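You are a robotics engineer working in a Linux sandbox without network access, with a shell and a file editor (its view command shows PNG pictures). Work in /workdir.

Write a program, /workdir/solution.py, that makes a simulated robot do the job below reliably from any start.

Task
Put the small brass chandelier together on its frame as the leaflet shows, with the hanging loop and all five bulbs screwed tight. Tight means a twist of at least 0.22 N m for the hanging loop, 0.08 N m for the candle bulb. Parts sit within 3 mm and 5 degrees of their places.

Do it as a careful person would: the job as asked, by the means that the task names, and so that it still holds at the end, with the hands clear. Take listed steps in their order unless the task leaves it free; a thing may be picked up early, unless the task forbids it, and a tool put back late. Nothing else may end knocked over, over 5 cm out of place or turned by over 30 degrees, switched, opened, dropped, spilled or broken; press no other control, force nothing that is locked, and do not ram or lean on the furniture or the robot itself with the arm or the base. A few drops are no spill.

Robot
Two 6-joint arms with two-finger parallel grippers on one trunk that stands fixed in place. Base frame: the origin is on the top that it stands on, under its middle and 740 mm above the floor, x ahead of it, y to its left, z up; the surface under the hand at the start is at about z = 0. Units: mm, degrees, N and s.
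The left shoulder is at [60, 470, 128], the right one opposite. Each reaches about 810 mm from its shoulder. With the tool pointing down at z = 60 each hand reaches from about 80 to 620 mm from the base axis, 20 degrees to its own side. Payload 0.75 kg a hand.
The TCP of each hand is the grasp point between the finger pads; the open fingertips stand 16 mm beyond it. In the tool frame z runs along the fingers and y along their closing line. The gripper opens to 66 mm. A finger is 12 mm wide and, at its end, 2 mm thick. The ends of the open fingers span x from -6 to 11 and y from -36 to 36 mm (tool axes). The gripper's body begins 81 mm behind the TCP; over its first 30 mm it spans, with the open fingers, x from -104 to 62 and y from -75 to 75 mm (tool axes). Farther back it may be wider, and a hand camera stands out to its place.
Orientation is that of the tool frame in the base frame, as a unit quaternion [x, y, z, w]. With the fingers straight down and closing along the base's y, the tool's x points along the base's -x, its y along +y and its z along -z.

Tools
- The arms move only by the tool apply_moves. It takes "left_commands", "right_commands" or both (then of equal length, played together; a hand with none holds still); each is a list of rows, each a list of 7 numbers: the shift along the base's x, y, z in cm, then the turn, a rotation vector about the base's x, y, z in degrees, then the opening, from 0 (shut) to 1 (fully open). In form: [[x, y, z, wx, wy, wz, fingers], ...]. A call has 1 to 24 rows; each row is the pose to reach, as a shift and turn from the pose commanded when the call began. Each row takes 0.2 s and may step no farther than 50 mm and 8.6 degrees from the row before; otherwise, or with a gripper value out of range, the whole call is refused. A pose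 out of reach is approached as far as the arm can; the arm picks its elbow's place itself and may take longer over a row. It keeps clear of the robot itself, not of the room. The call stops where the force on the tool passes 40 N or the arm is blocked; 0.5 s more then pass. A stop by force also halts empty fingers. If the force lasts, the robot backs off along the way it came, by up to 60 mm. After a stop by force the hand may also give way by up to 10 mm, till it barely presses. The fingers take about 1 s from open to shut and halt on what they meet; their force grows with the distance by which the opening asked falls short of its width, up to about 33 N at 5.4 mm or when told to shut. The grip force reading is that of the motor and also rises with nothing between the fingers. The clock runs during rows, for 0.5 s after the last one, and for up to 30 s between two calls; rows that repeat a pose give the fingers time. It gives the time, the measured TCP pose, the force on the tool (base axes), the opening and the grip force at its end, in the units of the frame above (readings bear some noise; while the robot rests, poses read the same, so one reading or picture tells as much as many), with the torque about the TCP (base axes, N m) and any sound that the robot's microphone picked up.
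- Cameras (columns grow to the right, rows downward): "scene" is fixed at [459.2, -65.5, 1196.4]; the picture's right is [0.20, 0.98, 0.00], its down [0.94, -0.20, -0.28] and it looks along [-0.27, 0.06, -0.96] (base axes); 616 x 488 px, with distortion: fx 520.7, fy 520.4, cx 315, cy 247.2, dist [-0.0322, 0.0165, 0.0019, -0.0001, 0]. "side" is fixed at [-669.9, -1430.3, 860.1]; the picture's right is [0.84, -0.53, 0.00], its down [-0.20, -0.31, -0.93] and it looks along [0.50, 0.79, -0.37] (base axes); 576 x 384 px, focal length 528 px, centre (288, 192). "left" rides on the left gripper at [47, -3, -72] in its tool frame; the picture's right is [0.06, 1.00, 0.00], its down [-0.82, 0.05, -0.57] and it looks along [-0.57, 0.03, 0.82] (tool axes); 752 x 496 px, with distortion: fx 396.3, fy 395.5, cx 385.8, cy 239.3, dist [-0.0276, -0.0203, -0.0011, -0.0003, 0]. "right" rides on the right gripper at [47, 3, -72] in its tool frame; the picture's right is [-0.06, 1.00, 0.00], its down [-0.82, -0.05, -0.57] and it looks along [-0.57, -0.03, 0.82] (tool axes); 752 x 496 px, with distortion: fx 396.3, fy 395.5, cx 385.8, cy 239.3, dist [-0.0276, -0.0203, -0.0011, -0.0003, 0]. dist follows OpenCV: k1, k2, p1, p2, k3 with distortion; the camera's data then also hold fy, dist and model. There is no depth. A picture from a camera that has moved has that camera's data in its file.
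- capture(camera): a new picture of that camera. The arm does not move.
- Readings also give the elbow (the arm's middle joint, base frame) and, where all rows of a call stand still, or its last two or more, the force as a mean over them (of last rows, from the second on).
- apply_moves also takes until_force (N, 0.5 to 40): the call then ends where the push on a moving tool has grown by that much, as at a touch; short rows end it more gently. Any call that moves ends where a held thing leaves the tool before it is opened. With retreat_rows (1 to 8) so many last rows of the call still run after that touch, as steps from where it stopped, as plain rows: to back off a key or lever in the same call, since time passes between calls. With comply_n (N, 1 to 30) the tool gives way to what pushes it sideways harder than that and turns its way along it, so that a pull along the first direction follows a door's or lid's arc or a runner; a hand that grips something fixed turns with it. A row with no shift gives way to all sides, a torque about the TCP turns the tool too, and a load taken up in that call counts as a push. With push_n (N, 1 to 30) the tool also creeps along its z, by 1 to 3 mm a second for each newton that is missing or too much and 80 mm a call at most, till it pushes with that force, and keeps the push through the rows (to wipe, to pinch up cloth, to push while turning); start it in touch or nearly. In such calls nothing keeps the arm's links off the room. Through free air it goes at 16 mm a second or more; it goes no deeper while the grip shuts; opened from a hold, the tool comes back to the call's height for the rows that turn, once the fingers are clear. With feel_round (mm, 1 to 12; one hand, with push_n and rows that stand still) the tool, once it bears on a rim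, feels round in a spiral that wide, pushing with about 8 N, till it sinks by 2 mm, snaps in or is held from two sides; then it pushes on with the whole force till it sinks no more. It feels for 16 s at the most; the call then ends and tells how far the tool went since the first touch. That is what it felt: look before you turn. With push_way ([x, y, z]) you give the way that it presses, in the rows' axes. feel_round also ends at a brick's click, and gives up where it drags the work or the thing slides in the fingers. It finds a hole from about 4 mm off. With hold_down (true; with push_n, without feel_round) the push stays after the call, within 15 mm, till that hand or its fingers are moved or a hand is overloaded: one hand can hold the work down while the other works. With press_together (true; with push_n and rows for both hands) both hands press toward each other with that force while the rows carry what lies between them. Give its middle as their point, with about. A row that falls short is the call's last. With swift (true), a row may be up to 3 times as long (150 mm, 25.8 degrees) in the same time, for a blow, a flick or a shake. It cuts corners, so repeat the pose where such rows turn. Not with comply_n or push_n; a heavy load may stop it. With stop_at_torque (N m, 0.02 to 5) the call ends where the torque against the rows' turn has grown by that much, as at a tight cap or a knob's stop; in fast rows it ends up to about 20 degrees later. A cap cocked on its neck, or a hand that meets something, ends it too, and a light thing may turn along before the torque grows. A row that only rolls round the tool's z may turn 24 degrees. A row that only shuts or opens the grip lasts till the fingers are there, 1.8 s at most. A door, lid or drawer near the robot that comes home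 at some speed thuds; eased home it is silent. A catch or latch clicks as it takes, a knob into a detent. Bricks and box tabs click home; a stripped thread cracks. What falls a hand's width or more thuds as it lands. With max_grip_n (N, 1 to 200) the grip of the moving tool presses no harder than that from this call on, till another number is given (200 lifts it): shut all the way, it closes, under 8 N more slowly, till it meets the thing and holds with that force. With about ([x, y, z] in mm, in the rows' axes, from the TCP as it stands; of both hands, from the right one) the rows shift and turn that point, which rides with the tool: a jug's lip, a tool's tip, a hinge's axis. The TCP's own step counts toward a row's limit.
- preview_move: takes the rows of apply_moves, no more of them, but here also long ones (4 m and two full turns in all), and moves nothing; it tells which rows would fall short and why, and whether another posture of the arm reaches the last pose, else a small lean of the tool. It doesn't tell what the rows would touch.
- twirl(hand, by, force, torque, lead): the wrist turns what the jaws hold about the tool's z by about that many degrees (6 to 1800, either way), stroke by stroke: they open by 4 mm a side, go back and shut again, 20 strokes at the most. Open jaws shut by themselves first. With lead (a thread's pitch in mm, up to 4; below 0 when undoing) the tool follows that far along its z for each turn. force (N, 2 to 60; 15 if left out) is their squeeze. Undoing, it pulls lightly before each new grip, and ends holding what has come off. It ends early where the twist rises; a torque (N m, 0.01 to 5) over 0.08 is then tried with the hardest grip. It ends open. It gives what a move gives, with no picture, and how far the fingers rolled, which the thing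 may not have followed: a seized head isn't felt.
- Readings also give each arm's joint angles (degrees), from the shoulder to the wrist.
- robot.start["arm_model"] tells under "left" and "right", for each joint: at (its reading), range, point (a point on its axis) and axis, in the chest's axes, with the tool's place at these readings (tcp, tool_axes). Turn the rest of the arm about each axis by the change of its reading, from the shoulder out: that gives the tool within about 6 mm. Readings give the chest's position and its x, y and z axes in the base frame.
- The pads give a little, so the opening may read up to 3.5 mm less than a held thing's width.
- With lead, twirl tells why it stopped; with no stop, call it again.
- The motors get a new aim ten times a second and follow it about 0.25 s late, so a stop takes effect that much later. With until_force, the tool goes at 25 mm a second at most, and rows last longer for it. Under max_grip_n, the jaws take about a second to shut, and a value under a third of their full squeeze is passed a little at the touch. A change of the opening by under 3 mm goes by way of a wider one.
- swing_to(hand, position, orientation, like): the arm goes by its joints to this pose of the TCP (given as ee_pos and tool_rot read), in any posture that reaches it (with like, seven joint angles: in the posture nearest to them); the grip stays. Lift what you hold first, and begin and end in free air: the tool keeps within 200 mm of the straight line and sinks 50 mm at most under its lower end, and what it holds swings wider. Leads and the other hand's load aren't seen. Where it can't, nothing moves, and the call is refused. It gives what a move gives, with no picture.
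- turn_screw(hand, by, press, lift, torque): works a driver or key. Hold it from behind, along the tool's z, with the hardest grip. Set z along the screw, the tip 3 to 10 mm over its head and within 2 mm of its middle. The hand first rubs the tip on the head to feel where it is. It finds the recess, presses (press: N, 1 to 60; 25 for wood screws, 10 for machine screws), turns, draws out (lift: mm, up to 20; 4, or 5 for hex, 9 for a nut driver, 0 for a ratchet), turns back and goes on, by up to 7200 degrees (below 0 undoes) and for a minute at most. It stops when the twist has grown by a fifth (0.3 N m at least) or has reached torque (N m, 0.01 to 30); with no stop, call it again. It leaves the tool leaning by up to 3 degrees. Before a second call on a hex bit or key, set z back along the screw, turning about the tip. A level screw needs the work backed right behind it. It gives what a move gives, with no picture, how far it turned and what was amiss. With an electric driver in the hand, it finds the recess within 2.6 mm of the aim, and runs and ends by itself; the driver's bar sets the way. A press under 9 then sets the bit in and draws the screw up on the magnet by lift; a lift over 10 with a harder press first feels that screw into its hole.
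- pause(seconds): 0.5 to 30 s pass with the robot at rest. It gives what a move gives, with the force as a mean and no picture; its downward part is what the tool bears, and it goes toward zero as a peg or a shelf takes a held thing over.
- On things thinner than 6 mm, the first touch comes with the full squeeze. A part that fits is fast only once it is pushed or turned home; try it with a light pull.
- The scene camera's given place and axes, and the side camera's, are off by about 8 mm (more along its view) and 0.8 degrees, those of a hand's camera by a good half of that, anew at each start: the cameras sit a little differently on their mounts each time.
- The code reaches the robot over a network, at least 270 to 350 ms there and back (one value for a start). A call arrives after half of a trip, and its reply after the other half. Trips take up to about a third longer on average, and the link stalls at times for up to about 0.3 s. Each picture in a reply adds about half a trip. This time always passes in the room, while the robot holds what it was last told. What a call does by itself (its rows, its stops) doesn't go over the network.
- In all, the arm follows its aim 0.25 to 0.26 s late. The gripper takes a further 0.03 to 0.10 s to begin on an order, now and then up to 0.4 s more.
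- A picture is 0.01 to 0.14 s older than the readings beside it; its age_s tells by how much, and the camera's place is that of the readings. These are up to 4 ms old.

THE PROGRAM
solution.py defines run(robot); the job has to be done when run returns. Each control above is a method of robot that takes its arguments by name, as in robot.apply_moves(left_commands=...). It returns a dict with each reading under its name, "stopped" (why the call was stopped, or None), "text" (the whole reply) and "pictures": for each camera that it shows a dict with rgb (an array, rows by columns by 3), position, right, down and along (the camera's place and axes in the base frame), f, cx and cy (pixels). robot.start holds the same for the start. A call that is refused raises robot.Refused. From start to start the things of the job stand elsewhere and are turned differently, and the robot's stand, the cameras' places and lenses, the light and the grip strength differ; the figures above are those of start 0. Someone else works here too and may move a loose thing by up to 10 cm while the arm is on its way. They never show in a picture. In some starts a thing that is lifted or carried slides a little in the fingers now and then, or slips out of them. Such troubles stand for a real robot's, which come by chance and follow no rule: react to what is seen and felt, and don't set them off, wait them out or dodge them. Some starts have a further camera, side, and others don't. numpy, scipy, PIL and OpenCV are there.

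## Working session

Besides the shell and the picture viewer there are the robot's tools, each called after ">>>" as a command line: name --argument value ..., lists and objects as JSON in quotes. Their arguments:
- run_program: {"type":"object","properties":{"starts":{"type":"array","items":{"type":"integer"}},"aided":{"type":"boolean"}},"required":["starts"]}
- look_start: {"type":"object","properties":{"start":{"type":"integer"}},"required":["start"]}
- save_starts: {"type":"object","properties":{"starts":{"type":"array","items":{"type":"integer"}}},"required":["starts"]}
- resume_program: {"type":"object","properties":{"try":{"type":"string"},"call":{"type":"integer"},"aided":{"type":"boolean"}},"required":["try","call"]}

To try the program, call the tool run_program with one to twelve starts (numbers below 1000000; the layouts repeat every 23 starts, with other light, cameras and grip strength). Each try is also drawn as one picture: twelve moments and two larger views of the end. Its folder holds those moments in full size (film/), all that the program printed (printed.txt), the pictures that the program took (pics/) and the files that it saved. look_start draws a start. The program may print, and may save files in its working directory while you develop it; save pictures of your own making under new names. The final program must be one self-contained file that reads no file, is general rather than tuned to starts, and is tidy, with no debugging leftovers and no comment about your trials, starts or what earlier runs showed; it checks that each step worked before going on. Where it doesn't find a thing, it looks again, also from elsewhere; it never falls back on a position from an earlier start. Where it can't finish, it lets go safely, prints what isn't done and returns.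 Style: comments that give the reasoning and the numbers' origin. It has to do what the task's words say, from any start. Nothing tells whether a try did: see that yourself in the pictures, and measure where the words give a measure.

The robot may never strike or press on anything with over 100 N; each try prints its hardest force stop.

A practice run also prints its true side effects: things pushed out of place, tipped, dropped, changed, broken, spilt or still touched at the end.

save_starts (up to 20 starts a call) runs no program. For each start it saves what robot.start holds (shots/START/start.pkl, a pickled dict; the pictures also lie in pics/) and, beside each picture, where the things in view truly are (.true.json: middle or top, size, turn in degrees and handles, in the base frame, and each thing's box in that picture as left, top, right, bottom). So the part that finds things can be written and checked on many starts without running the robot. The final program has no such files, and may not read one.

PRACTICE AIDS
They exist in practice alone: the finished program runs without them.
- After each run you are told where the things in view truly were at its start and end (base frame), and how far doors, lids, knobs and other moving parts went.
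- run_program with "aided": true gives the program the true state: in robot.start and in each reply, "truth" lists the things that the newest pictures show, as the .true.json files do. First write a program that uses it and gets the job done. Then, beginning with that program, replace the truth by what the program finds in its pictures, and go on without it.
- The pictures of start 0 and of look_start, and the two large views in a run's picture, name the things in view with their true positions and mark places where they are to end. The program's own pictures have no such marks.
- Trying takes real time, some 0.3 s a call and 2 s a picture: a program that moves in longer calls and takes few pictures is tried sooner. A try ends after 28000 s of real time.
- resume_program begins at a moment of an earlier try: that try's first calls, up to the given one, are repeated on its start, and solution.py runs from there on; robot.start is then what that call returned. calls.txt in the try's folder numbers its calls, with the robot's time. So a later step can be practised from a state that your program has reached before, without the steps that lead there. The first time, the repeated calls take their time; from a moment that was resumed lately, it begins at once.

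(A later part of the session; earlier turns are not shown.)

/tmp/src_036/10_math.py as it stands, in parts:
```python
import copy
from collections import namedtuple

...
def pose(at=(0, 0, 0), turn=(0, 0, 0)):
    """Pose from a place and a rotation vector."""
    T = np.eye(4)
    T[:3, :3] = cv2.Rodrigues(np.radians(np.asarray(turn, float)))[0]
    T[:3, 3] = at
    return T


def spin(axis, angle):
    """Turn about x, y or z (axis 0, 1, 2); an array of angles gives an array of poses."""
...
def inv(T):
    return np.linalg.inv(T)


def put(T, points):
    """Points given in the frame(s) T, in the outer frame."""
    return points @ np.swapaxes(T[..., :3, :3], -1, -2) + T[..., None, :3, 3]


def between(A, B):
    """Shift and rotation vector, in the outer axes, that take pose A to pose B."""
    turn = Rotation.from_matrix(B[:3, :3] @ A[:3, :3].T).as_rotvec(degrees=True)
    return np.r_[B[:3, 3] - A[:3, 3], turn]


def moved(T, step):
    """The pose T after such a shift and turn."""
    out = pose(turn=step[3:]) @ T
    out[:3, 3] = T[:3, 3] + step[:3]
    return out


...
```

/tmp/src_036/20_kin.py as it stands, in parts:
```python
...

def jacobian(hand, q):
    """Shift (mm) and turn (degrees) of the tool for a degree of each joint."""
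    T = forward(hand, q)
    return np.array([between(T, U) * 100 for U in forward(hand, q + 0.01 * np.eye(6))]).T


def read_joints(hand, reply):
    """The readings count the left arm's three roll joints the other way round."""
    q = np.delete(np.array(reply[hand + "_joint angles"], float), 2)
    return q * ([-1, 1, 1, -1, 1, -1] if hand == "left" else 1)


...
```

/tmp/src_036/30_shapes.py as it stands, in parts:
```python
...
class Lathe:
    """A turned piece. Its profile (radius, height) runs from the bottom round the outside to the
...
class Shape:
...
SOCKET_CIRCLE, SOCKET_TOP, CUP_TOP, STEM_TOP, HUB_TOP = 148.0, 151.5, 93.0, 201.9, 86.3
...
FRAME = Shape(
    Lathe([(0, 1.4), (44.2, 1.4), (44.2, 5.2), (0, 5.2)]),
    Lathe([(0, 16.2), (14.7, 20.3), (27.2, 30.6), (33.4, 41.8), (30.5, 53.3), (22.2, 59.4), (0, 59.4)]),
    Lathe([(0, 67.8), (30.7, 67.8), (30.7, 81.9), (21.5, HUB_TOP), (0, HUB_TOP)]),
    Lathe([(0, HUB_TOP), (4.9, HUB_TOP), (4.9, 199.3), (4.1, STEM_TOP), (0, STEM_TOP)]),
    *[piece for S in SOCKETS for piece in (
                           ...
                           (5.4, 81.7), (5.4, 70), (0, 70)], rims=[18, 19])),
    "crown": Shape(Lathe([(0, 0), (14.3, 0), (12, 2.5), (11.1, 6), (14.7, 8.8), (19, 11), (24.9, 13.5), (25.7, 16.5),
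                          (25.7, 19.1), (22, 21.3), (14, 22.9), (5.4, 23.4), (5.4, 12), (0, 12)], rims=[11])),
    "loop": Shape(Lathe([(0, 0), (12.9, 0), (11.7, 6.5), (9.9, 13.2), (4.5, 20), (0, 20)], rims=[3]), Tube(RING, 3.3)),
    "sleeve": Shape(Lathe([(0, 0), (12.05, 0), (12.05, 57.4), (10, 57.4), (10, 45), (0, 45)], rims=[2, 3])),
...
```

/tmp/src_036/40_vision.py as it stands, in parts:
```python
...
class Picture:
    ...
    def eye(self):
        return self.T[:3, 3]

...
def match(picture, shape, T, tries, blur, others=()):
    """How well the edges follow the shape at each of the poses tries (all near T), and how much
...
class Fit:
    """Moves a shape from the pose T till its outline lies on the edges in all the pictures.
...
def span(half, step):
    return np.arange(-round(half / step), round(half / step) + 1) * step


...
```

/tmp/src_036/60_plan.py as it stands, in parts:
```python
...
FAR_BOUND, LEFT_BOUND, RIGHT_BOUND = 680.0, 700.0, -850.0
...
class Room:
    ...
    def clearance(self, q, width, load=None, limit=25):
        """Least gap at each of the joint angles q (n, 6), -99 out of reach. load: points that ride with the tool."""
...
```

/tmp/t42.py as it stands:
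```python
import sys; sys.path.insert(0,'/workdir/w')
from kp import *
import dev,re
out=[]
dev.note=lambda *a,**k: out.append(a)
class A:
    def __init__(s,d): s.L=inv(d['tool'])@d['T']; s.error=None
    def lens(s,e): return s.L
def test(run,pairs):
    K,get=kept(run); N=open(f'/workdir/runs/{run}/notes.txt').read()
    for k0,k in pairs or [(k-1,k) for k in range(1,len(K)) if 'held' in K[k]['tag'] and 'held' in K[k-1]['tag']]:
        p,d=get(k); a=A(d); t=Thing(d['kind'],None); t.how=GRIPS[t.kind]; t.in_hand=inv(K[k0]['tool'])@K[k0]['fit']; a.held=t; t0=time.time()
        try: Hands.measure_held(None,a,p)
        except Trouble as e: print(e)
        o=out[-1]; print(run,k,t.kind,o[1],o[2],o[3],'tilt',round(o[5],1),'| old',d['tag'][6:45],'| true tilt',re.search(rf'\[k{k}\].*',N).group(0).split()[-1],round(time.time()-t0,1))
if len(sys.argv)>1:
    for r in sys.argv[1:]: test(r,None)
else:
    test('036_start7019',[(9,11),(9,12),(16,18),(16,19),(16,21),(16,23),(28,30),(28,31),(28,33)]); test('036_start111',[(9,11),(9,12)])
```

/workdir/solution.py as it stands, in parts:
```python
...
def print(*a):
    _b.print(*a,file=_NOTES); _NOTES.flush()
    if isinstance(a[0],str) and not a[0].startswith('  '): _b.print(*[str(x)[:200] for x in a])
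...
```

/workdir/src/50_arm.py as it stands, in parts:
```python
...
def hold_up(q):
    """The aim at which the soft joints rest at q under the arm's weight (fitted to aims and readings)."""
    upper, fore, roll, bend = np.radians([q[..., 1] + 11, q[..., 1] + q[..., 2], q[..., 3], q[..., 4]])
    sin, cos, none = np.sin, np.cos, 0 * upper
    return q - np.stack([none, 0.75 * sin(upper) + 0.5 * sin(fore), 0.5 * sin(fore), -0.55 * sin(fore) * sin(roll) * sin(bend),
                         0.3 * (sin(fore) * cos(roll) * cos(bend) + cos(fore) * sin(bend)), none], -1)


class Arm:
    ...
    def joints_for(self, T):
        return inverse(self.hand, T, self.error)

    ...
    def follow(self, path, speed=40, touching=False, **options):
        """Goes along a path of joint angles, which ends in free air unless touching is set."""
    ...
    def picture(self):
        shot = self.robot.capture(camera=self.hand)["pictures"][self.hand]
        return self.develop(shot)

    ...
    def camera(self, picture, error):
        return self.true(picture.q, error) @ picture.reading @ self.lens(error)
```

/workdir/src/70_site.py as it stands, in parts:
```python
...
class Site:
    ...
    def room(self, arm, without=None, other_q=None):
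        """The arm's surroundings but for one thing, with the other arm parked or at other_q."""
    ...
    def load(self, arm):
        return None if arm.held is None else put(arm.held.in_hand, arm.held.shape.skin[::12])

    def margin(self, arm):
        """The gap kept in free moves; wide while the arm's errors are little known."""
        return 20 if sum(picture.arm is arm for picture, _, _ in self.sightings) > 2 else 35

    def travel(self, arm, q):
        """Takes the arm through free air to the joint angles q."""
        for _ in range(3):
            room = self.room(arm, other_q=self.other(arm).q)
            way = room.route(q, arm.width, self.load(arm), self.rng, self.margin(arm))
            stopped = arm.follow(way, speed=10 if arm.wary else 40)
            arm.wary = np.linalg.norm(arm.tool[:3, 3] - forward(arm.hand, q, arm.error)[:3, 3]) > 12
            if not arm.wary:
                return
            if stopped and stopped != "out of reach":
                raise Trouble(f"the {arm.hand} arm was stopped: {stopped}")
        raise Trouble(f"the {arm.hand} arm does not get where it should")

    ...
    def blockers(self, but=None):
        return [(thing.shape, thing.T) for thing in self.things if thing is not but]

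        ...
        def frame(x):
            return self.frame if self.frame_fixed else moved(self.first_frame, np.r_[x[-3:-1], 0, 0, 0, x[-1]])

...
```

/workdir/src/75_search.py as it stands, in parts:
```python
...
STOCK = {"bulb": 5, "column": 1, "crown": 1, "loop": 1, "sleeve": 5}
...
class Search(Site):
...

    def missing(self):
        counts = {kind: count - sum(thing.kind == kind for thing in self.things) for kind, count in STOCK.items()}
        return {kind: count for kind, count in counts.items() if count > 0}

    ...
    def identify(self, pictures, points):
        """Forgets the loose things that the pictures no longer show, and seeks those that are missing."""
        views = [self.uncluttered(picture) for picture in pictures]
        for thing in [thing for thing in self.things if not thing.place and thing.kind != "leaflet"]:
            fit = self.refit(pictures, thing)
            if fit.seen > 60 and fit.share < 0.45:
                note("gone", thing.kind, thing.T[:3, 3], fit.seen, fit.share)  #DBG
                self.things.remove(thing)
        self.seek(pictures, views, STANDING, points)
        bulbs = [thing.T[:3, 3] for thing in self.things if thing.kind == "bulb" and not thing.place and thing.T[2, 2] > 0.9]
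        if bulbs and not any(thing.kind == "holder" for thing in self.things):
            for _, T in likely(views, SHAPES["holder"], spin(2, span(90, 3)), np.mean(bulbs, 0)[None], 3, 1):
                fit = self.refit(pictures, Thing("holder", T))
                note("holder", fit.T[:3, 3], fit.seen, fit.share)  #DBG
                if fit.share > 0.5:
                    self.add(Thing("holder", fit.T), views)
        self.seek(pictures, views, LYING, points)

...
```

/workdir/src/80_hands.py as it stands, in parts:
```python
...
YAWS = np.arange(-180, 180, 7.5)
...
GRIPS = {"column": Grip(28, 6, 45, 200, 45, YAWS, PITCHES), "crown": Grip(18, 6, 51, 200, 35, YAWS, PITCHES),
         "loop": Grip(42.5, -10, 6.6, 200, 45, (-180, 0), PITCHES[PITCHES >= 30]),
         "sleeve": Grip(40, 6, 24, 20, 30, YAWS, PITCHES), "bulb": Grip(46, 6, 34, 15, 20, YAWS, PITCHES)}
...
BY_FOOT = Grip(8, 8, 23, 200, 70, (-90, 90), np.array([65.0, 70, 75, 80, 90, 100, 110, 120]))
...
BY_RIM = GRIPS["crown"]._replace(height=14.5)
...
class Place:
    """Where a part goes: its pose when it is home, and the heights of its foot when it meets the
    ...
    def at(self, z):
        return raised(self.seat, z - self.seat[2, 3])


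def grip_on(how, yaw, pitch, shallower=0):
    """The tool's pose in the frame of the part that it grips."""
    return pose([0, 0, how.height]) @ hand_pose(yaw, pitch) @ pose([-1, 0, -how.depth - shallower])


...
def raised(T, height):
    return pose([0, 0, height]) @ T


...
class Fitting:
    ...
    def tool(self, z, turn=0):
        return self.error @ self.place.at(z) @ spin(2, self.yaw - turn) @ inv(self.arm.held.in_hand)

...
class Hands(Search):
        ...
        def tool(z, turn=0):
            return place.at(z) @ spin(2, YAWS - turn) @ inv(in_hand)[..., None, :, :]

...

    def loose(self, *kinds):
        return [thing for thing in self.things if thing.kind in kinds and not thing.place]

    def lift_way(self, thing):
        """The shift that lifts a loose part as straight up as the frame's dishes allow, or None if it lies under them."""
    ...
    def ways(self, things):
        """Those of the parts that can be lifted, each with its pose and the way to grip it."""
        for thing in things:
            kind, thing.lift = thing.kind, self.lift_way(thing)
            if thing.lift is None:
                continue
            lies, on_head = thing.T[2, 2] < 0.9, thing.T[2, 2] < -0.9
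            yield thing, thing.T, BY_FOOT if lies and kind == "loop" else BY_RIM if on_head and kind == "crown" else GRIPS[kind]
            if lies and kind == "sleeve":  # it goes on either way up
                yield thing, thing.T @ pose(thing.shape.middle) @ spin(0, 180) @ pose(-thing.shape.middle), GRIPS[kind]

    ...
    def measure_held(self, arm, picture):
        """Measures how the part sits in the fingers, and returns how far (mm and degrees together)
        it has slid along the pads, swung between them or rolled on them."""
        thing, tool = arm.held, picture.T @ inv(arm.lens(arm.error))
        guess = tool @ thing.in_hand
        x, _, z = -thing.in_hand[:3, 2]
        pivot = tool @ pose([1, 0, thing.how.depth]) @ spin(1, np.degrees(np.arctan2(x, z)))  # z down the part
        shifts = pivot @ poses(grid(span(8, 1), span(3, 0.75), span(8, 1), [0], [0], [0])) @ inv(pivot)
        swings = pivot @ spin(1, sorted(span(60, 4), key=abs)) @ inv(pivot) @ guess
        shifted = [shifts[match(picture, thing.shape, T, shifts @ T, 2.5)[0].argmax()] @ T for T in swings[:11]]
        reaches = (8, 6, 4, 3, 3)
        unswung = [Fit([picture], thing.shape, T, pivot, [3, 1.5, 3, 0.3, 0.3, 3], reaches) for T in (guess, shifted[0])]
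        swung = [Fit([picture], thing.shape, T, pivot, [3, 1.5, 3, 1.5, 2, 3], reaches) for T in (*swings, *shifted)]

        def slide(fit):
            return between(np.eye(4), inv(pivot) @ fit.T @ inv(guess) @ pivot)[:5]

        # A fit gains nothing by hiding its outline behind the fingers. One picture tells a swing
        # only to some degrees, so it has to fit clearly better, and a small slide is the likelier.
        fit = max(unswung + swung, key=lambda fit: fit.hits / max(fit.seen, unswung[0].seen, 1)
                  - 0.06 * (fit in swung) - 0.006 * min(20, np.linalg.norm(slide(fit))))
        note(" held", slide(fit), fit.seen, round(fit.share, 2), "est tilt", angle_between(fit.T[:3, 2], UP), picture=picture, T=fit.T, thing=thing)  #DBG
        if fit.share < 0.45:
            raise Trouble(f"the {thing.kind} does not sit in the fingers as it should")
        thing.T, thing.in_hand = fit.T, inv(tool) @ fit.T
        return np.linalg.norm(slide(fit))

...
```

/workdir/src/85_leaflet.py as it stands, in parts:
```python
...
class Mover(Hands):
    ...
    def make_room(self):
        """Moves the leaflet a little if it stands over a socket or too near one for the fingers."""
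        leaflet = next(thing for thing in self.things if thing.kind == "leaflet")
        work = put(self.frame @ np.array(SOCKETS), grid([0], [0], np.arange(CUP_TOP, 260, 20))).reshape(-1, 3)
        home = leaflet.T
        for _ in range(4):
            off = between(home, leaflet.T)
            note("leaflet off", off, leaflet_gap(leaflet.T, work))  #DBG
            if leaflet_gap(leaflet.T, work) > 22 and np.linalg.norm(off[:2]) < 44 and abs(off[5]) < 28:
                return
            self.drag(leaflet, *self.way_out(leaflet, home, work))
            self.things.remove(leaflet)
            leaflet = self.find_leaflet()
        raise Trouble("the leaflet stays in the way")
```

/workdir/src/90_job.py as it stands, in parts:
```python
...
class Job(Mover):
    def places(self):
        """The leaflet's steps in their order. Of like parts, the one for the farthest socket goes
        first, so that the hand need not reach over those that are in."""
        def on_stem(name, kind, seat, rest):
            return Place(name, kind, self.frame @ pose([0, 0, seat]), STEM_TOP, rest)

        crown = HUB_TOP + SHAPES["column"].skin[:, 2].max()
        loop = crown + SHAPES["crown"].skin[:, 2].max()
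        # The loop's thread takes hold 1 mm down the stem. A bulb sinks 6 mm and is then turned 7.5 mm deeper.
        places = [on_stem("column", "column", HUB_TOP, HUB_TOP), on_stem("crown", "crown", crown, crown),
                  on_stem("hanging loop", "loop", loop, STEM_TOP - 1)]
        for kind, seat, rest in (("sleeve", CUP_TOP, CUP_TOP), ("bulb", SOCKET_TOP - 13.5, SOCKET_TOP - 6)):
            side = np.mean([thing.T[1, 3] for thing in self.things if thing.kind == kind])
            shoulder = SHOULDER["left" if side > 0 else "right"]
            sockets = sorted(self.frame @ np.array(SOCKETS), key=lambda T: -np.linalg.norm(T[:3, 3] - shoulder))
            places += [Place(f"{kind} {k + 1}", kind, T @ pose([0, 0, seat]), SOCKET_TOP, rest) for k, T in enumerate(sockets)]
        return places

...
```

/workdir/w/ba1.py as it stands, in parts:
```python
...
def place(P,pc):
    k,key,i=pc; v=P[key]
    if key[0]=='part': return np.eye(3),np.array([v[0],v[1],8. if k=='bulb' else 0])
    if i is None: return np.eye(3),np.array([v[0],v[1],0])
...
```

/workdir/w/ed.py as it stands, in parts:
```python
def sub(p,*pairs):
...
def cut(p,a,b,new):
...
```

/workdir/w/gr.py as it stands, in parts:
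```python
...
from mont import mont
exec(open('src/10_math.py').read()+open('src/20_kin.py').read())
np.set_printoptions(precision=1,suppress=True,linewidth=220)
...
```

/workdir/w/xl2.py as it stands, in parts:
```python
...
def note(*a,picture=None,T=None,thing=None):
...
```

```bash
cd /workdir/w; export OMP_NUM_THREADS=1; python3 - <<'E'
from ed import *
cut('30_shapes.py','    "crown": Shape(','    "loop": Shape(','''    "crown": Shape(Lathe([(0, 0), (6.2, 0), (13.8, 0), (12.1, 2.7), (11.9, 7.4), (14.7, 9.1), (19, 11.1), (24.9, 14),
                          (25.8, 16.3), (25.5, 19.7), (22.6, 21.5), (13.9, 23.4), (5.4, 23.7), (5.4, 12), (0, 12)],
                         rims=[1, 2, 4, 7, 12])),
''')
sub('80_hands.py',('[3, 1.5, 3, 1.5, 2, 3], reaches)','[3, 1.5, 3, 2.5, 2.5, 3], reaches)'),('for T in swings[:11]]','for T in swings]'))
E
python3 /tmp/t42.py; python3 /tmp/t42.py 036_start7016 | cut -c15-
```

```text
036_start7019 11 crown [ 4.1   0.35 -1.51 -0.02 -0.03] 146 0.46 tilt 0.2 | old [-8.6 -1.9 -0.6  0.7  4.3] 150 0.5 est  | true tilt 17 3.3
036_start7019 12 crown [ 0.22 -0.37 -3.84  3.97 15.98] 176 0.91 tilt 12.7 | old [-1.7  0.2  0.8 -0.   0. ] 149 0.44 est | true tilt 13 2.4
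036_start7019 18 crown [-3.13 -0.88 -3.02  2.57 48.7 ] 242 0.56 tilt 48.9 | old [ -7.8  -0.8  -7.2   0.6 -12.3] 147 0.5 | true tilt 51 3.4
036_start7019 19 crown [-2.23 -0.41 -2.66  4.29 50.52] 248 0.7 tilt 62.8 | old [ 0.3 -0.4 -0.4  0.  -0. ] 148 0.53 est | true tilt 63 3.3
036_start7019 21 crown [-2.05 -0.68 -3.04  4.01 48.67] 244 0.68 tilt 61.1 | old [ 0.  -0.2  0.3  0.  -0. ] 147 0.5 est  | true tilt 62 2.2
036_start7019 23 crown [-1.25 -0.28 -4.51  3.46 29.59] 217 0.62 tilt 42.5 | old [-2.3  1.4  3.   1.  13. ] 154 0.47 est | true tilt 46 2.2
036_start7019 30 crown [-0.39 -0.01 -2.12  1.03 24.09] 160 0.95 tilt 23.9 | old [-8.3 -0.2 -0.8 -0.1  5.7] 154 0.62 est | true tilt 24 2.3
036_start7019 31 crown [-0.28 -0.02 -2.2   0.99 24.02] 161 0.91 tilt 18.5 | old [ 0.2  0.2 -0.2  0.   0. ] 151 0.52 est | true tilt 19 2.6
036_start7019 33 crown [  3.4   -0.5   -1.65   2.01 -32.71] 142 0.95 tilt 38.4 | old [  8.3  -0.4   6.9   0.2 -11.7] 155 0.4 | true tilt 37 3.1
036_start111 11 crown [ 1.52 -0.16 -7.13  0.47 20.32] 160 0.97 tilt 20.2 | old [ 0.  -0.1 -7.5 -0.  12.5] 153 0.65 est | true tilt 21 2.2
036_start111 12 crown [ 1.37 -0.12 -6.99  0.55 20.48] 162 0.98 tilt 8.1 | old [-0.4  0.3  0.1  0.   0. ] 152 0.65 est | true tilt 8 2.1
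4 column [-0.11 -0.05 -0.09  0.21 -0.04] 202 0.78 tilt 0.4 | old [-0.1 -0.  -0.1  0.2 -0. ] 202 0.78 est | true tilt 0 3.0
10 crown [ 0.46 -0.08  0.13  0.21 -0.09] 158 0.91 tilt 0.1 | old [ 0.1  0.  -0.1  0.1 -0.1] 157 0.84 est | true tilt 1 3.1
16 loop [ 0.03 -0.14  0.27 -0.18  0.02] 124 0.7 tilt 0.6 | old [ 0.  -0.1  0.3 -0.2  0. ] 124 0.7 est  | true tilt 2 2.0
24 sleeve [ 0.24 -0.03 -0.03  0.01  0.05] 155 0.9 tilt 1.1 | old [ 0.2 -0.  -0.   0.   0.1] 155 0.9 est  | true tilt 1 2.0
30 sleeve [ 0.01 -0.05  0.16  0.02  0.16] 168 0.85 tilt 1.2 | old [ 0.  -0.   0.2  0.   0.2] 168 0.85 est | true tilt 1 2.0
36 sleeve [ 0.31  0.03 -0.01  0.02  0.03] 164 0.86 tilt 1.1 | old [ 0.3  0.  -0.   0.   0. ] 164 0.86 est | true tilt 1 2.0
42 sleeve [ 0.38 -0.08 -0.05 -0.06  0.07] 168 0.93 tilt 0.3 | old [ 0.4 -0.1 -0.1 -0.1  0.1] 168 0.93 est | true tilt 0 2.1
48 sleeve [-0.19  0.06  0.24  0.09 -0.02] 113 0.73 tilt 0.4 | old [-0.2  0.1  0.2  0.1 -0. ] 113 0.73 est | true tilt 0 2.0
54 bulb [-0.13 -0.02  0.13  0.24 -0.05] 160 0.89 tilt 0.5 | old [-0.1 -0.   0.1  0.2 -0. ] 160 0.89 est | true tilt 0 2.0
62 bulb [ 0.02  0.05 -0.01 -0.12 -0.03] 155 0.85 tilt 0.7 | old [ 0.   0.  -0.  -0.1 -0. ] 155 0.85 est | true tilt 0 2.0
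70 bulb [ 0.11  0.04  0.11 -0.04  0.03] 131 0.98 tilt 0.3 | old [ 0.1  0.   0.1 -0.   0. ] 131 0.98 est | true tilt 1 2.1
78 bulb [-0.    0.06  0.09  0.02 -0.03] 125 0.96 tilt 0.6 | old [-0.   0.1  0.1  0.  -0. ] 125 0.96 est | true tilt 1 3.0
86 bulb [ 0.18 -0.04 -0.18 -0.03  0.01] 142 0.79 tilt 0.8 | old [ 0.2 -0.  -0.2 -0.   0. ] 142 0.79 est | true tilt 1 2.7
```

```bash
cd /workdir/w; export OMP_NUM_THREADS=1; python3 - <<'E'
from ed import *
sub('80_hands.py',('''        reaches = (8, 6, 4, 3, 3)
        unswung = [Fit([picture], thing.shape, T, pivot, [3, 1.5, 3, 0.3, 0.3, 3], reaches) for T in (guess, shifted[0])]
        swung = [Fit([picture], thing.shape, T, pivot, [3, 1.5, 3, 2.5, 2.5, 3], reaches) for T in (*swings, *shifted)]
''','''        unswung = [Fit([picture], thing.shape, T, pivot, [3, 1.5, 3, 0.3, 0.3, 3], (8, 6, 4, 3, 3)) for T in (guess, shifted[0])]
        swung = [Fit([picture], thing.shape, T, pivot, [3, 1.5, 3, 2.5, 2.5, 3], (14, 12, 10, 8, 6, 4, 3, 3))
                 for T in (*swings, *shifted)]
'''))
E
(python3 /tmp/t42.py 036_start7004 036_start7022 036_start111 036_start3015 | cut -c10- > /tmp/o1.txt &) ; python3 /tmp/t42.py; sleep 150; awk '{print}' /tmp/o1.txt | cut -c1-140
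```

```text
036_start7019 11 crown [ 0.21 -0.37 -3.83  4.03 15.97] 176 0.97 tilt 16.4 | old [-8.6 -1.9 -0.6  0.7  4.3] 150 0.5 est  | true tilt 17 4.3
036_start7019 12 crown [ 0.26 -0.36 -3.86  4.01 15.96] 176 0.9 tilt 12.7 | old [-1.7  0.2  0.8 -0.   0. ] 149 0.44 est | true tilt 13 4.1
036_start7019 18 crown [-2.38  0.17 -2.45  5.05 50.85] 247 0.95 tilt 51.3 | old [ -7.8  -0.8  -7.2   0.6 -12.3] 147 0.5 | true tilt 51 5.1
036_start7019 19 crown [-2.11  0.15 -2.6   5.45 50.51] 246 0.93 tilt 62.9 | old [ 0.3 -0.4 -0.4  0.  -0. ] 148 0.53 est | true tilt 63 5.2
036_start7019 21 crown [-2.    0.06 -2.76  5.52 49.25] 242 0.91 tilt 61.7 | old [ 0.  -0.2  0.3  0.  -0. ] 147 0.5 est  | true tilt 62 4.8
036_start7019 23 crown [-1.93  0.24 -3.02  5.03 33.39] 222 0.89 tilt 46.4 | old [-2.3  1.4  3.   1.  13. ] 154 0.47 est | true tilt 46 3.6
036_start7019 30 crown [-0.41 -0.01 -2.08  1.05 24.19] 159 0.95 tilt 24.0 | old [-8.3 -0.2 -0.8 -0.1  5.7] 154 0.62 est | true tilt 24 3.5
036_start7019 31 crown [-0.42  0.02 -2.02  0.98 24.37] 160 0.91 tilt 18.9 | old [ 0.2  0.2 -0.2  0.   0. ] 151 0.52 est | true tilt 19 4.2
036_start7019 33 crown [  3.42  -0.51  -1.66   2.   -32.68] 141 0.95 tilt 38.3 | old [  8.3  -0.4   6.9   0.2 -11.7] 155 0.4 | true tilt 37 4.9
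036_start111 11 crown [ 1.45 -0.17 -7.07  0.51 20.39] 160 0.97 tilt 20.3 | old [ 0.  -0.1 -7.5 -0.  12.5] 153 0.65 est | true tilt 21 4.2
036_start111 12 crown [ 1.32 -0.12 -6.94  0.56 20.54] 162 0.98 tilt 8.2 | old [-0.4  0.3  0.1  0.   0. ] 152 0.65 est | true tilt 8 4.0
```

```bash
sleep 45; awk '{print}' /tmp/o1.txt | cut -c1-140
```

```text
7004 3 column [ 0.11 -0.01  0.02  0.03 -0.02] 212 0.85 tilt 1.0 | old [ 0.1 -0.   0.   0.  -0. ] 212 0.85 est | true tilt 1 5.1
7004 9 crown [ 4.04 -0.45 -0.06  0.78 -1.25] 157 0.9 tilt 1.6 | old [ 3.6 -0.4 -0.2  0.5 -1.4] 156 0.84 est | true tilt 1 4.4
7004 15 loop [ 0.29 -0.04  0.2  -0.01 -0.02] 123 0.81 tilt 0.1 | old [ 0.3 -0.   0.2 -0.  -0. ] 123 0.81 est | true tilt 0 4.6
7004 23 sleeve [ 0.8  -0.09  0.07 -0.    0.02] 104 0.93 tilt 0.1 | old [ 0.8 -0.1  0.1 -0.   0. ] 104 0.93 est | true tilt 1 4.7
7004 29 sleeve [ 0.32 -0.09  0.03 -0.06 -0.05] 160 0.91 tilt 0.2 | old [ 0.3 -0.1  0.  -0.1 -0. ] 160 0.91 est | true tilt 2 4.1
7004 35 sleeve [-0.14 -0.03  2.98  0.02  0.04] 159 0.84 tilt 0.4 | old [-0.1 -0.   3.   0.   0. ] 159 0.84 est | true tilt 0 4.6
7004 41 sleeve [ 0.27 -0.02  0.11  0.02  0.12] 160 0.79 tilt 0.4 | old [ 0.3 -0.   0.1  0.   0.1] 160 0.79 est | true tilt 1 4.5
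7004 47 sleeve [ 0.38  0.02 -0.11 -0.06  0.1 ] 161 0.84 tilt 0.7 | old [ 0.4  0.  -0.1 -0.1  0.1] 161 0.84 est | true tilt 1 4.5
7004 53 bulb [ 0.32 -0.08 -0.03  0.03 -0.04] 156 0.87 tilt 0.2 | old [ 0.3 -0.1 -0.   0.  -0. ] 156 0.87 est | true tilt 0 3.7
7004 61 bulb [-0.1  -0.13 -0.39 -0.18  2.16] 159 0.87 tilt 1.9 | old [-0.1 -0.1 -0.5 -0.2  2.4] 157 0.86 est | true tilt 3 3.8
7004 69 bulb [ 0.33  0.06 -0.73 -1.11 -0.49] 130 0.98 tilt 1.4 | old [-1.  -0.1 -0.5 -1.1  2.5] 130 0.78 est | true tilt 1 3.5
7004 77 bulb [-0.04  0.02  0.11  0.06 -0.01] 127 0.94 tilt 0.4 | old [-0.   0.   0.1  0.1 -0. ] 127 0.94 est | true tilt 0 3.6
7004 85 bulb [-0.1   0.06  0.22  0.08 -0.02] 129 0.94 tilt 0.2 | old [-0.1  0.1  0.2  0.1 -0. ] 129 0.94 est | true tilt 0 4.3
7022 3 column [ 0.25 -0.04 -0.11 -0.05 -0.01] 219 0.8 tilt 0.3 | old [ 0.2 -0.  -0.1 -0.1 -0. ] 219 0.8 est  | true tilt 0 5.7
7022 9 crown [ 0.3   0.03  0.24 -0.05 -0.11] 155 0.93 tilt 0.2 | old [-0.   0.  -0.  -0.  -0.2] 160 0.9 est  | true tilt 0 4.9
7022 15 loop [-0.48  0.01  0.52 -0.12  0.06] 137 0.78 tilt 0.5 | old [-0.5  0.   0.5 -0.1  0.1] 137 0.78 est | true tilt 1 4.3
7022 23 sleeve [-0.1  -0.06  0.19  0.04  0.01] 96 0.89 tilt 0.5 | old [-0.1 -0.1  0.2  0.   0. ] 96 0.89 est  | true tilt 1 4.1
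7022 29 sleeve [ 0.47 -0.03  0.08  0.09  0.17] 174 0.85 tilt 0.1 | old [ 0.5 -0.   0.1  0.1  0.2] 174 0.85 est | true tilt 0 4.1
7022 35 sleeve [ 0.29  0.    0.07 -0.02  0.01] 165 0.94 tilt 0.4 | old [ 0.3  0.   0.1 -0.   0. ] 165 0.94 est | true tilt 0 4.2
7022 41 sleeve [ 0.03 -0.    0.02 -0.03  0.05] 180 0.96 tilt 0.0 | old [ 0. -0.  0. -0.  0.] 180 0.96 est tilt | true tilt 0 3.2
7022 47 sleeve [ 0.33  0.    0.04  0.05 -0.02] 169 0.98 tilt 0.1 | old [ 0.3  0.   0.   0.1 -0. ] 169 0.98 est | true tilt 0 3.8
7022 53 bulb [ 0.45  0.05 -0.25 -0.2  -3.13] 151 0.89 tilt 3.0 | old [ 0.4  0.1 -0.2 -0.1 -3.2] 151 0.87 est | true tilt 1 3.6
7022 61 bulb [-0.11  0.17  0.27  0.03 -0.01] 149 0.91 tilt 0.1 | old [-0.1  0.2  0.3  0.  -0. ] 149 0.91 est | true tilt 1 4.5
7022 69 bulb [ 0.38  0.03 -0.35 -0.11 -0.03] 127 0.91 tilt 0.4 | old [ 0.4  0.  -0.3 -0.1 -0. ] 127 0.91 est | true tilt 0 4.5
7022 77 bulb [0.07 0.08 0.05 0.04 0.02] 126 0.95 tilt 0.1 | old [0.1 0.1 0.1 0.  0. ] 126 0.95 est tilt | true tilt 1 4.7
7022 85 bulb [ 0.26  0.16  0.01 -0.1  -0.05] 126 0.93 tilt 0.4 | old [ 0.3  0.2  0.  -0.1 -0. ] 126 0.93 est | true tilt 1 4.2
111 3 column [ 0.35 -0.13 -0.81 -0.51 -0.78] 198 0.9 tilt 0.9 | old [ 0.3 -0.1 -0.7 -0.5 -1. ] 196 0.89 est | true tilt 1 4.5
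111 9 crown [ 0.35 -0.01  0.2  -0.01 -0.03] 159 0.92 tilt 0.5 | old [ 0.   0.  -0.  -0.  -0.1] 157 0.89 est | true tilt 1 4.0
111 12 crown [ 2.12 -0.05  1.03  0.57  8.12] 160 0.99 tilt 8.2 | old [-0.4  0.3  0.1  0.   0. ] 152 0.65 est | true tilt 8 5.1
111 18 loop [ 0.73 -0.05 -0.21 -0.02  0.  ] 120 0.7 tilt 0.3 | old [ 0.7 -0.  -0.2 -0.   0. ] 120 0.7 est  | true tilt 0 3.9
111 26 sleeve [ 0.34 -0.06  0.14  0.05  0.12] 159 0.89 tilt 0.3 | old [ 0.1 -0.   0.2  0.1  0.6] 158 0.97 est | true tilt 1 4.2
111 32 sleeve [ 0.2  -0.03  0.05 -0.    0.02] 168 0.85 tilt 0.0 | old [ 0.2 -0.   0.1 -0.   0. ] 168 0.85 est | true tilt 0 3.6
111 38 sleeve [ 0.16 -0.05  0.13 -0.06  0.07] 170 0.87 tilt 0.0 | old [ 0.2 -0.1  0.1 -0.1  0.1] 170 0.87 est | true tilt 0 3.8
111 44 sleeve [ 0.03 -0.06  0.01 -0.05  0.09] 164 0.95 tilt 0.3 | old [ 0.  -0.1  0.  -0.1  0.1] 164 0.95 est | true tilt 0 4.1
111 50 sleeve [ 0.17  0.   -0.12 -0.   -0.04] 160 0.86 tilt 0.1 | old [ 0.2  0.  -0.1 -0.  -0. ] 160 0.86 est | true tilt 180 3.9
111 56 bulb [ 0.78 -0.05 -0.15 -0.06 -0.04] 159 0.9 tilt 0.1 | old [ 0.8 -0.  -0.2 -0.1 -0. ] 159 0.9 est  | true tilt [k56] 4.1
111 64 bulb [ 0.28  0.01 11.98  2.82 -7.23] 155 0.85 tilt 7.7 | old [ 2.2 -0.2 10.7  1.7 -7.7] 154 0.61 est | true tilt [k64] 3.7
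111 68 bulb [ 0.46  0.07  0.    0.04 -0.04] 154 0.88 tilt 0.3 | old [ 0.5  0.1  0.   0.  -0. ] 154 0.88 est | true tilt [k68] 3.1
111 76 bulb [ 0.24  0.16 -0.04  0.29 -0.01] 131 0.92 tilt 0.6 | old [ 0.2  0.2 -0.   0.3 -0. ] 131 0.92 est | true tilt [k76] 3.0
111 84 bulb [ 0.46  0.08 -0.28 -0.05 -0.05] 129 0.91 tilt 0.3 | old [ 0.5  0.1 -0.3 -0.1 -0. ] 129 0.91 est | true tilt [k84] 3.9
111 92 bulb [-0.07  0.1   0.21 -0.02 -0.02] 127 0.91 tilt 0.4 | old [-0.1  0.1  0.2 -0.  -0. ] 127 0.91 est | true tilt [k92] 4.4
3015 3 column [ 0.45 -0.14 -0.14 -0.14 -0.  ] 195 0.86 tilt 0.8 | old [ 0.4 -0.1 -0.1 -0.1 -0. ] 195 0.86 est | true tilt 1 5.3
3015 9 crown [ 1.   -0.04  5.41  1.04 -4.43] 169 0.95 tilt 4.2 | old [ 1.  -0.   5.   0.8 -4.4] 163 0.85 est | true tilt 4 5.0
3015 19 loop [ 2.4   0.64 -0.35  1.09 -2.84] 150 0.77 tilt 2.5 | old [ 2.5  0.6 -0.3  1.  -3.2] 150 0.75 est | true tilt 1 4.6
3015 27 sleeve [-0.12  0.02  0.45 -0.04 -0.02] 108 0.88 tilt 0.2 | old [-0.1  0.   0.4 -0.  -0. ] 108 0.88 est | true tilt 1 2.9
3015 33 sleeve [ 0.18 -0.05  0.13  0.02  0.18] 165 0.83 tilt 0.1 | old [ 0.2 -0.1  0.1  0.   0.2] 165 0.83 est | true tilt 0 2.9
3015 39 sleeve [ 0.18 -0.02  0.03  0.07  0.11] 159 0.94 tilt 0.1 | old [ 0.2 -0.   0.   0.1  0.1] 159 0.94 est | true tilt 0 3.9
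3015 45 sleeve [ 0.06 -0.02 -0.04 -0.04  0.1 ] 162 0.96 tilt 0.3 | old [ 0.1 -0.  -0.  -0.   0.1] 162 0.96 est | true tilt 0 4.1
3015 51 sleeve [ 0.26 -0.02  0.03  0.03  0.12] 157 0.91 tilt 0.3 | old [ 0.3 -0.   0.   0.   0.1] 157 0.91 est | true tilt 0 3.2
3015 57 bulb [-0.2   0.11  0.43  0.    0.  ] 131 0.92 tilt 1.0 | old [-0.2  0.1  0.4  0.   0. ] 131 0.92 est | true tilt 0 3.6
3015 65 bulb [0.01 0.03 0.03 0.02 0.02] 140 0.91 tilt 0.6 | old [0. 0. 0. 0. 0.] 140 0.91 est tilt 0.6 | true tilt 1 3.3
3015 73 bulb [-0.29  0.05 -2.47  0.29 -0.01] 126 0.87 tilt 0.3 | old [-0.3  0.  -2.5  0.3 -0. ] 126 0.87 est | true tilt 1 2.7
3015 81 bulb [ 0.19  0.07  0.02 -0.01 -0.04] 133 0.92 tilt 0.2 | old [ 0.2  0.1  0.  -0.  -0. ] 133 0.92 est | true tilt 0 2.9
3015 89 bulb [-0.03 -0.02 -0.96 -0.05  0.05] 128 0.91 tilt 0.1 | old [-0.  -0.  -1.  -0.1  0. ] 128 0.91 est | true tilt 1 2.8
```

```bash
cd /workdir/w; export OMP_NUM_THREADS=1; python3 - <<'E'
from ed import *
cut('80_hands.py','        swings = pivot @ spin(1, sorted','        note(" held"','''
        def shifted(T):
            return shifts[match(picture, thing.shape, T, shifts @ T, 2.5)[0].argmax()] @ T

        def slide(fit):
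            return between(np.eye(4), inv(pivot) @ fit.T @ inv(guess) @ pivot)[:5]

        def merit(fit):
            """A fit gains nothing by hiding its outline behind the fingers. One picture tells a swing
            only to some degrees, so it has to fit clearly better, and a small slide is the likelier."""
            cost = 0.06 * (fit not in unswung) + 0.006 * min(20, np.linalg.norm(slide(fit)))
            return fit.hits / max(fit.seen, unswung[0].seen, 1) - cost

        unswung = [Fit([picture], thing.shape, T, pivot, [3, 1.5, 3, 0.3, 0.3, 3], (8, 6, 4, 3, 3))
                   for T in (guess, shifted(guess))]
        for most in (12, 60):
            swings = pivot @ spin(1, span(most, 4)) @ inv(pivot) @ guess
            swung = [Fit([picture], thing.shape, T, pivot, [3, 1.5, 3, 2.5, 2.5, 3], (14, 12, 10, 8, 6, 4, 3, 3))
                     for T in (*swings, *map(shifted, swings))]
            fit = max(unswung + swung, key=merit)
            if fit.share > 0.75:
                break
''')
sub('70_site.py',('''            if stopped and stopped != "out of reach":
''','''            # The robot tells of a lost part only at the next move, which that cuts short.
            if stopped and stopped != "out of reach" and "left the tool" not in stopped:
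'''))
cut('20_kin.py','def jacobian','def read_joints','')
E
python3 /tmp/t42.py | cut -c1-90; python3 mk.py final; awk 'length>120{print FILENAME":"FNR": "$0}' ../src/*.py | grep -v DBG
```

```text
036_start7019 11 crown [ 0.21 -0.37 -3.83  4.03 15.97] 176 0.97 tilt 16.4 | old [-8.6 -1.9
036_start7019 12 crown [ 0.26 -0.36 -3.86  4.01 15.96] 176 0.9 tilt 12.7 | old [-1.7  0.2 
036_start7019 18 crown [-2.38  0.17 -2.45  5.05 50.85] 247 0.95 tilt 51.3 | old [ -7.8  -0
036_start7019 19 crown [-2.11  0.15 -2.6   5.45 50.51] 246 0.93 tilt 62.9 | old [ 0.3 -0.4
036_start7019 21 crown [-2.    0.06 -2.76  5.52 49.25] 242 0.91 tilt 61.7 | old [ 0.  -0.2
036_start7019 23 crown [-1.93  0.24 -3.02  5.03 33.39] 222 0.89 tilt 46.4 | old [-2.3  1.4
036_start7019 30 crown [-0.41 -0.01 -2.08  1.05 24.19] 159 0.95 tilt 24.0 | old [-8.3 -0.2
036_start7019 31 crown [-0.42  0.02 -2.02  0.98 24.37] 160 0.91 tilt 18.9 | old [ 0.2  0.2
036_start7019 33 crown [  3.29  -0.5   -1.59   2.   -32.99] 142 0.94 tilt 38.7 | old [  8.
036_start111 11 crown [ 1.45 -0.17 -7.07  0.51 20.39] 160 0.97 tilt 20.3 | old [ 0.  -0.1 
036_start111 12 crown [ 1.32 -0.12 -6.94  0.56 20.54] 162 0.98 tilt 8.2 | old [-0.4  0.3  
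../src/50_arm.py:15:     return q - np.stack([none, 0.75 * sin(upper) + 0.5 * sin(fore), 0.5 * sin(fore), -0.55 * sin(fore) * sin(roll) * sin(bend),
../src/60_plan.py:56:         gaps = np.minimum(np.min([FAR_BOUND - x, LEFT_BOUND - y, y - RIGHT_BOUND, z - self.floor], 0) - radii, limit).min(1)
../src/70_site.py:145:                     off = weight @ between(np.eye(4), inv(picture.arm.camera(picture, errors[picture.arm])) @ frame(x) @ inv(seen))
../src/70_site.py:176:         keep = (self.room(arm).clearance(q, arm.width, self.load(arm), 45) > self.margin(arm)) & (abs(T[:, 0, 3] - 330) < 230)
../src/75_search.py:162:         bulbs = [thing.T[:3, 3] for thing in self.things if thing.kind == "bulb" and not thing.place and thing.T[2, 2] > 0.9]
../src/80_hands.py:181:         """The shift that lifts a loose part as straight up as the frame's dishes allow, or None if it lies under them."""
../src/80_hands.py:199:             yield thing, thing.T, BY_FOOT if lies and kind == "loop" else BY_RIM if on_head and kind == "crown" else GRIPS[kind]
../src/80_hands.py:440:             fit = Fit([picture], FRAME, self.frame, place.at(place.mouth), [1, 1, 1, 0.3, 0.3, 0.3], (4, 3, 2), self.blockers())
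../src/80_hands.py:452:         """The arm that can give the part the longest clockwise turn: that angle, and the hand's yaw and pitch at its start."""
../src/80_hands.py:457:                 low, high = (place.at(z) @ grip_on(GRIPS[place.kind], YAWS, pitch) for z in (place.seat[2, 3], place.rest))
../src/80_hands.py:480:             return arm.follow(arm.joints_for(tool(np.linspace(start, end, int(abs(end - start) / 4) + 2)[1:])), **options)
../src/85_leaflet.py:20:         others = np.vstack([put(self.frame, FRAME.skin[::10])] + [put(T, shape.skin[::20]) for shape, T in self.blockers(leaflet)])
../src/85_leaflet.py:29:             way = np.array([moved(A, between(A, B) * k) for A, B in ((leaflet.T, first), (first, second), (second, goal))
../src/90_job.py:21:             places += [Place(f"{kind} {k + 1}", kind, T @ pose([0, 0, seat]), SOCKET_TOP, rest) for k, T in enumerate(sockets)]
```

```bash
cd /workdir/w; export OMP_NUM_THREADS=1; python3 - <<'E'
from ed import *
sub('10_math.py',('import copy\n','''"""Puts the small brass chandelier together: column, crown and hanging loop on the frame's stem,
then a sleeve and a bulb on each of its five sockets.

The frame is found first. As its shape is known, it also serves as the gauge by which the errors of
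the arms' readings and of the hands' cameras are learnt. Each part is found by its outline, gripped
so that one hand can both pick it up and put it on, measured in the fingers, lowered by sight and
feel, screwed down if it has a thread, and looked at once more before the next step begins. A part
that has been moved or has slipped is sought again and picked up as it lies.
"""
import copy
'''))
sub('50_arm.py',('''    sin, cos, none = np.sin, np.cos, 0 * upper
    return q - np.stack([none, 0.75 * sin(upper) + 0.5 * sin(fore), 0.5 * sin(fore), -0.55 * sin(fore) * sin(roll) * sin(bend),
                         0.3 * (sin(fore) * cos(roll) * cos(bend) + cos(fore) * sin(bend)), none], -1)
''','''    sin, cos, none = np.sin, np.cos, 0 * upper
    sag = [none, 0.75 * sin(upper) + 0.5 * sin(fore), 0.5 * sin(fore), -0.55 * sin(fore) * sin(roll) * sin(bend),
           0.3 * (sin(fore) * cos(roll) * cos(bend) + cos(fore) * sin(bend)), none]
    return q - np.stack(sag, -1)
'''))
sub('60_plan.py',('''        gaps = np.minimum(np.min([FAR_BOUND - x, LEFT_BOUND - y, y - RIGHT_BOUND, z - self.floor], 0) - radii, limit).min(1)
''','''        inside = np.min([FAR_BOUND - x, LEFT_BOUND - y, y - RIGHT_BOUND, z - self.floor], 0)
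        gaps = np.minimum(inside - radii, limit).min(1)
'''))
sub('70_site.py',('''                    off = weight @ between(np.eye(4), inv(picture.arm.camera(picture, errors[picture.arm])) @ frame(x) @ inv(seen))
''','''                    camera = picture.arm.camera(picture, errors[picture.arm])
                    off = weight @ between(np.eye(4), inv(camera) @ frame(x) @ inv(seen))
'''),('''        keep = (self.room(arm).clearance(q, arm.width, self.load(arm), 45) > self.margin(arm)) & (abs(T[:, 0, 3] - 330) < 230)
''','''        free = self.room(arm).clearance(q, arm.width, self.load(arm), 45) > self.margin(arm)
        keep = free & (abs(T[:, 0, 3] - 330) < 230)
'''))
sub('80_hands.py',('''    def loose(self, *kinds):
        return [thing for thing in self.things if thing.kind in kinds and not thing.place]

''',''),('''        """The shift that lifts a loose part as straight up as the frame's dishes allow, or None if it lies under them."""''',
'''        """The shift that lifts a part as straight up as the frame's dishes allow; None if it lies under them."""'''),
('''            lies, on_head = thing.T[2, 2] < 0.9, thing.T[2, 2] < -0.9
            yield thing, thing.T, BY_FOOT if lies and kind == "loop" else BY_RIM if on_head and kind == "crown" else GRIPS[kind]
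''','''            lies, on_head = thing.T[2, 2] < 0.9, thing.T[2, 2] < -0.9
            how = BY_FOOT if lies and kind == "loop" else BY_RIM if on_head and kind == "crown" else GRIPS[kind]
            yield thing, thing.T, how
'''),('''@ pose(-thing.shape.middle), GRIPS[kind]''','''@ pose(-thing.shape.middle), how'''),
('''            fit = Fit([picture], FRAME, self.frame, place.at(place.mouth), [1, 1, 1, 0.3, 0.3, 0.3], (4, 3, 2), self.blockers())
''','''            fit = Fit([picture], FRAME, self.frame, place.at(place.mouth), [1, 1, 1, 0.3, 0.3, 0.3], (4, 3, 2),
                      self.blockers())
'''),('''        """The arm that can give the part the longest clockwise turn: that angle, and the hand's yaw and pitch at its start."""''',
'''        """The longest clockwise turn that an arm can give the part, that arm, and its hand's first yaw and pitch."""'''),
('''                low, high = (place.at(z) @ grip_on(GRIPS[place.kind], YAWS, pitch) for z in (place.seat[2, 3], place.rest))
''','''                grips = grip_on(GRIPS[place.kind], YAWS, pitch)
                low, high = place.seat @ grips, place.at(place.rest) @ grips
'''),('''            return arm.follow(arm.joints_for(tool(np.linspace(start, end, int(abs(end - start) / 4) + 2)[1:])), **options)
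''','''            yaws = np.linspace(start, end, int(abs(end - start) / 4) + 2)[1:]
            return arm.follow(arm.joints_for(tool(yaws)), **options)
'''))
sub('75_search.py',('''    def missing(self):''','''    def loose(self, *kinds):
        return [thing for thing in self.things if thing.kind in kinds and not thing.place]

    def missing(self):'''),('''        bulbs = [thing.T[:3, 3] for thing in self.things if thing.kind == "bulb" and not thing.place and thing.T[2, 2] > 0.9]
        if bulbs and not any(thing.kind == "holder" for thing in self.things):''','''        bulbs = [thing.T[:3, 3] for thing in self.loose("bulb") if thing.T[2, 2] > 0.9]
        if bulbs and not self.loose("holder"):'''),('''        for thing in [thing for thing in self.things if not thing.place and thing.kind != "leaflet"]:''','''        for thing in self.loose(*STOCK, "holder"):'''))
sub('85_leaflet.py',('''        others = np.vstack([put(self.frame, FRAME.skin[::10])] + [put(T, shape.skin[::20]) for shape, T in self.blockers(leaflet)])
''','''        others = np.vstack([put(self.frame, FRAME.skin[::10]),
                            *[put(T, shape.skin[::20]) for shape, T in self.blockers(leaflet)]])
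'''),('''            way = np.array([moved(A, between(A, B) * k) for A, B in ((leaflet.T, first), (first, second), (second, goal))
                            for k in np.linspace(0, 1, 9)[1:]])
''','''            legs = (leaflet.T, first), (first, second), (second, goal)
            way = np.array([moved(A, between(A, B) * k) for A, B in legs for k in np.linspace(0, 1, 9)[1:]])
'''),('''leaflet = next(thing for thing in self.things if thing.kind == "leaflet")''','''leaflet = self.loose("leaflet")[0]'''))
sub('90_job.py',('''            places += [Place(f"{kind} {k + 1}", kind, T @ pose([0, 0, seat]), SOCKET_TOP, rest) for k, T in enumerate(sockets)]
''','''            places += [Place(f"{kind} {k + 1}", kind, raised(T, seat), SOCKET_TOP, rest) for k, T in enumerate(sockets)]
'''),('''[thing.T[1, 3] for thing in self.things if thing.kind == kind]''','''[thing.T[1, 3] for thing in self.loose(kind)]'''))
E
awk 'length>120{print FILENAME":"FNR": "$0}' ../src/*.py | grep -v DBG; python3 /tmp/t21.py 2>&1 | tail -12 | cut -c1-150; python3 mk.py
```

```text
      lifted [-0.13  0.52 20.87] tilt [ 0.03 -0.12] F [-0.6 -0.7  0.1] w 5.6
the loop does not go on
    set down [ 0.92 -0.57 -3.63 -0.18 -0.12 -0.13] [-0.6 -0.7  0.1] 5.6
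   SHIFT left [401. 438.   0.] up 1.0 pitch -30.0 to [ 60.02 150.02   0.  ] [0. 0. 1.] 183.0
    shut 5.6 [ 0.66  0.2  -0.14  0.07 -0.27 -0.09]
    set down [-0.46 -0.37 -4.68 -0.02  0.13 -0.02] [-0.6 -0.7  0.1] 5.6
    stroke 172.5 left 15.0 45
     shut 5.6 [ 0.61  0.28 -0.78  0.07 -0.03  0.1 ] [ 0.  0. 50.]
     swept 0.0 -142.4 [-1.55  0.32  0.68 -2.08 -2.03  0.01] [-0.6 -0.7  0.1] [ 0.  0. 50.] 5.6
      try 3 [ 0.  0. 50.] 5.6 -2.68
      try 6 [ 0.  0. 50.] 5.6 -5.77
   DONE hanging loop [   0.      0.      0.     -0.     -0.   -148.17]
```

>>> run_program --starts '[7001,7007,10005,10006,10007,10010,10011,10014,10018,10027]' --aided false

```text
start 7001: the simulator could not run this start; take another

start 7007: the simulator could not run this start; take another

start 10005: the simulator could not run this start; take another

start 10006: the simulator could not run this start; take another

start 10007: the simulator could not run this start; take another

start 10010: the simulator could not run this start; take another

start 10011: the simulator could not run this start; take another

start 10014: the simulator could not run this start; take another

start 10018: the simulator could not run this start; take another

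start 10027: the simulator could not run this start; take another
```

```bash
cd /workdir; ls -lt runs | head -5; df -h /workdir /tmp | cat; free -m; du -sh runs; ps aux --sort=-%mem | head -5 | cut -c1-150; python3 -c "
import ast;ast.parse(open('solution.py').read());print('ok')"; ls runs/037* 2>/dev/null | head
```

```text
total 336
drwxr-xr-x 4 agent agent 4096 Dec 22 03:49 038_start10005
drwxr-xr-x 4 agent agent 4096 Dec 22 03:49 038_start7001
drwxr-xr-x 4 agent agent 4096 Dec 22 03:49 038_start10006
drwxr-xr-x 4 agent agent 4096 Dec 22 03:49 038_start10010
Filesystem      Size  Used Avail Use% Mounted on
/dev/vda        252G  4.5G   77G   6% /
/dev/vda        252G  4.5G   77G   6% /
               total        used        free      shared  buff/cache   available
Mem:            3987         342        3687          13         163        3645
Swap:              0           0           0
2.6G	runs
USER       PID %CPU %MEM    VSZ   RSS TTY      STAT START   TIME COMMAND
root         1  0.5  0.3  69752 14568 ?        S<Ll Dec21   4:14 /process_api --firecracker-init --addr 0.0.0.0:2024 --max-ws-buffer-size 32768 --bloc
agent     9986  0.0  0.1   7112  4216 ?        R    04:45   0:00 ps aux --sort=-%mem
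agent     9988  0.0  0.0   7696  3396 ?        S    04:45   0:00 cut -c1-150
ok
```

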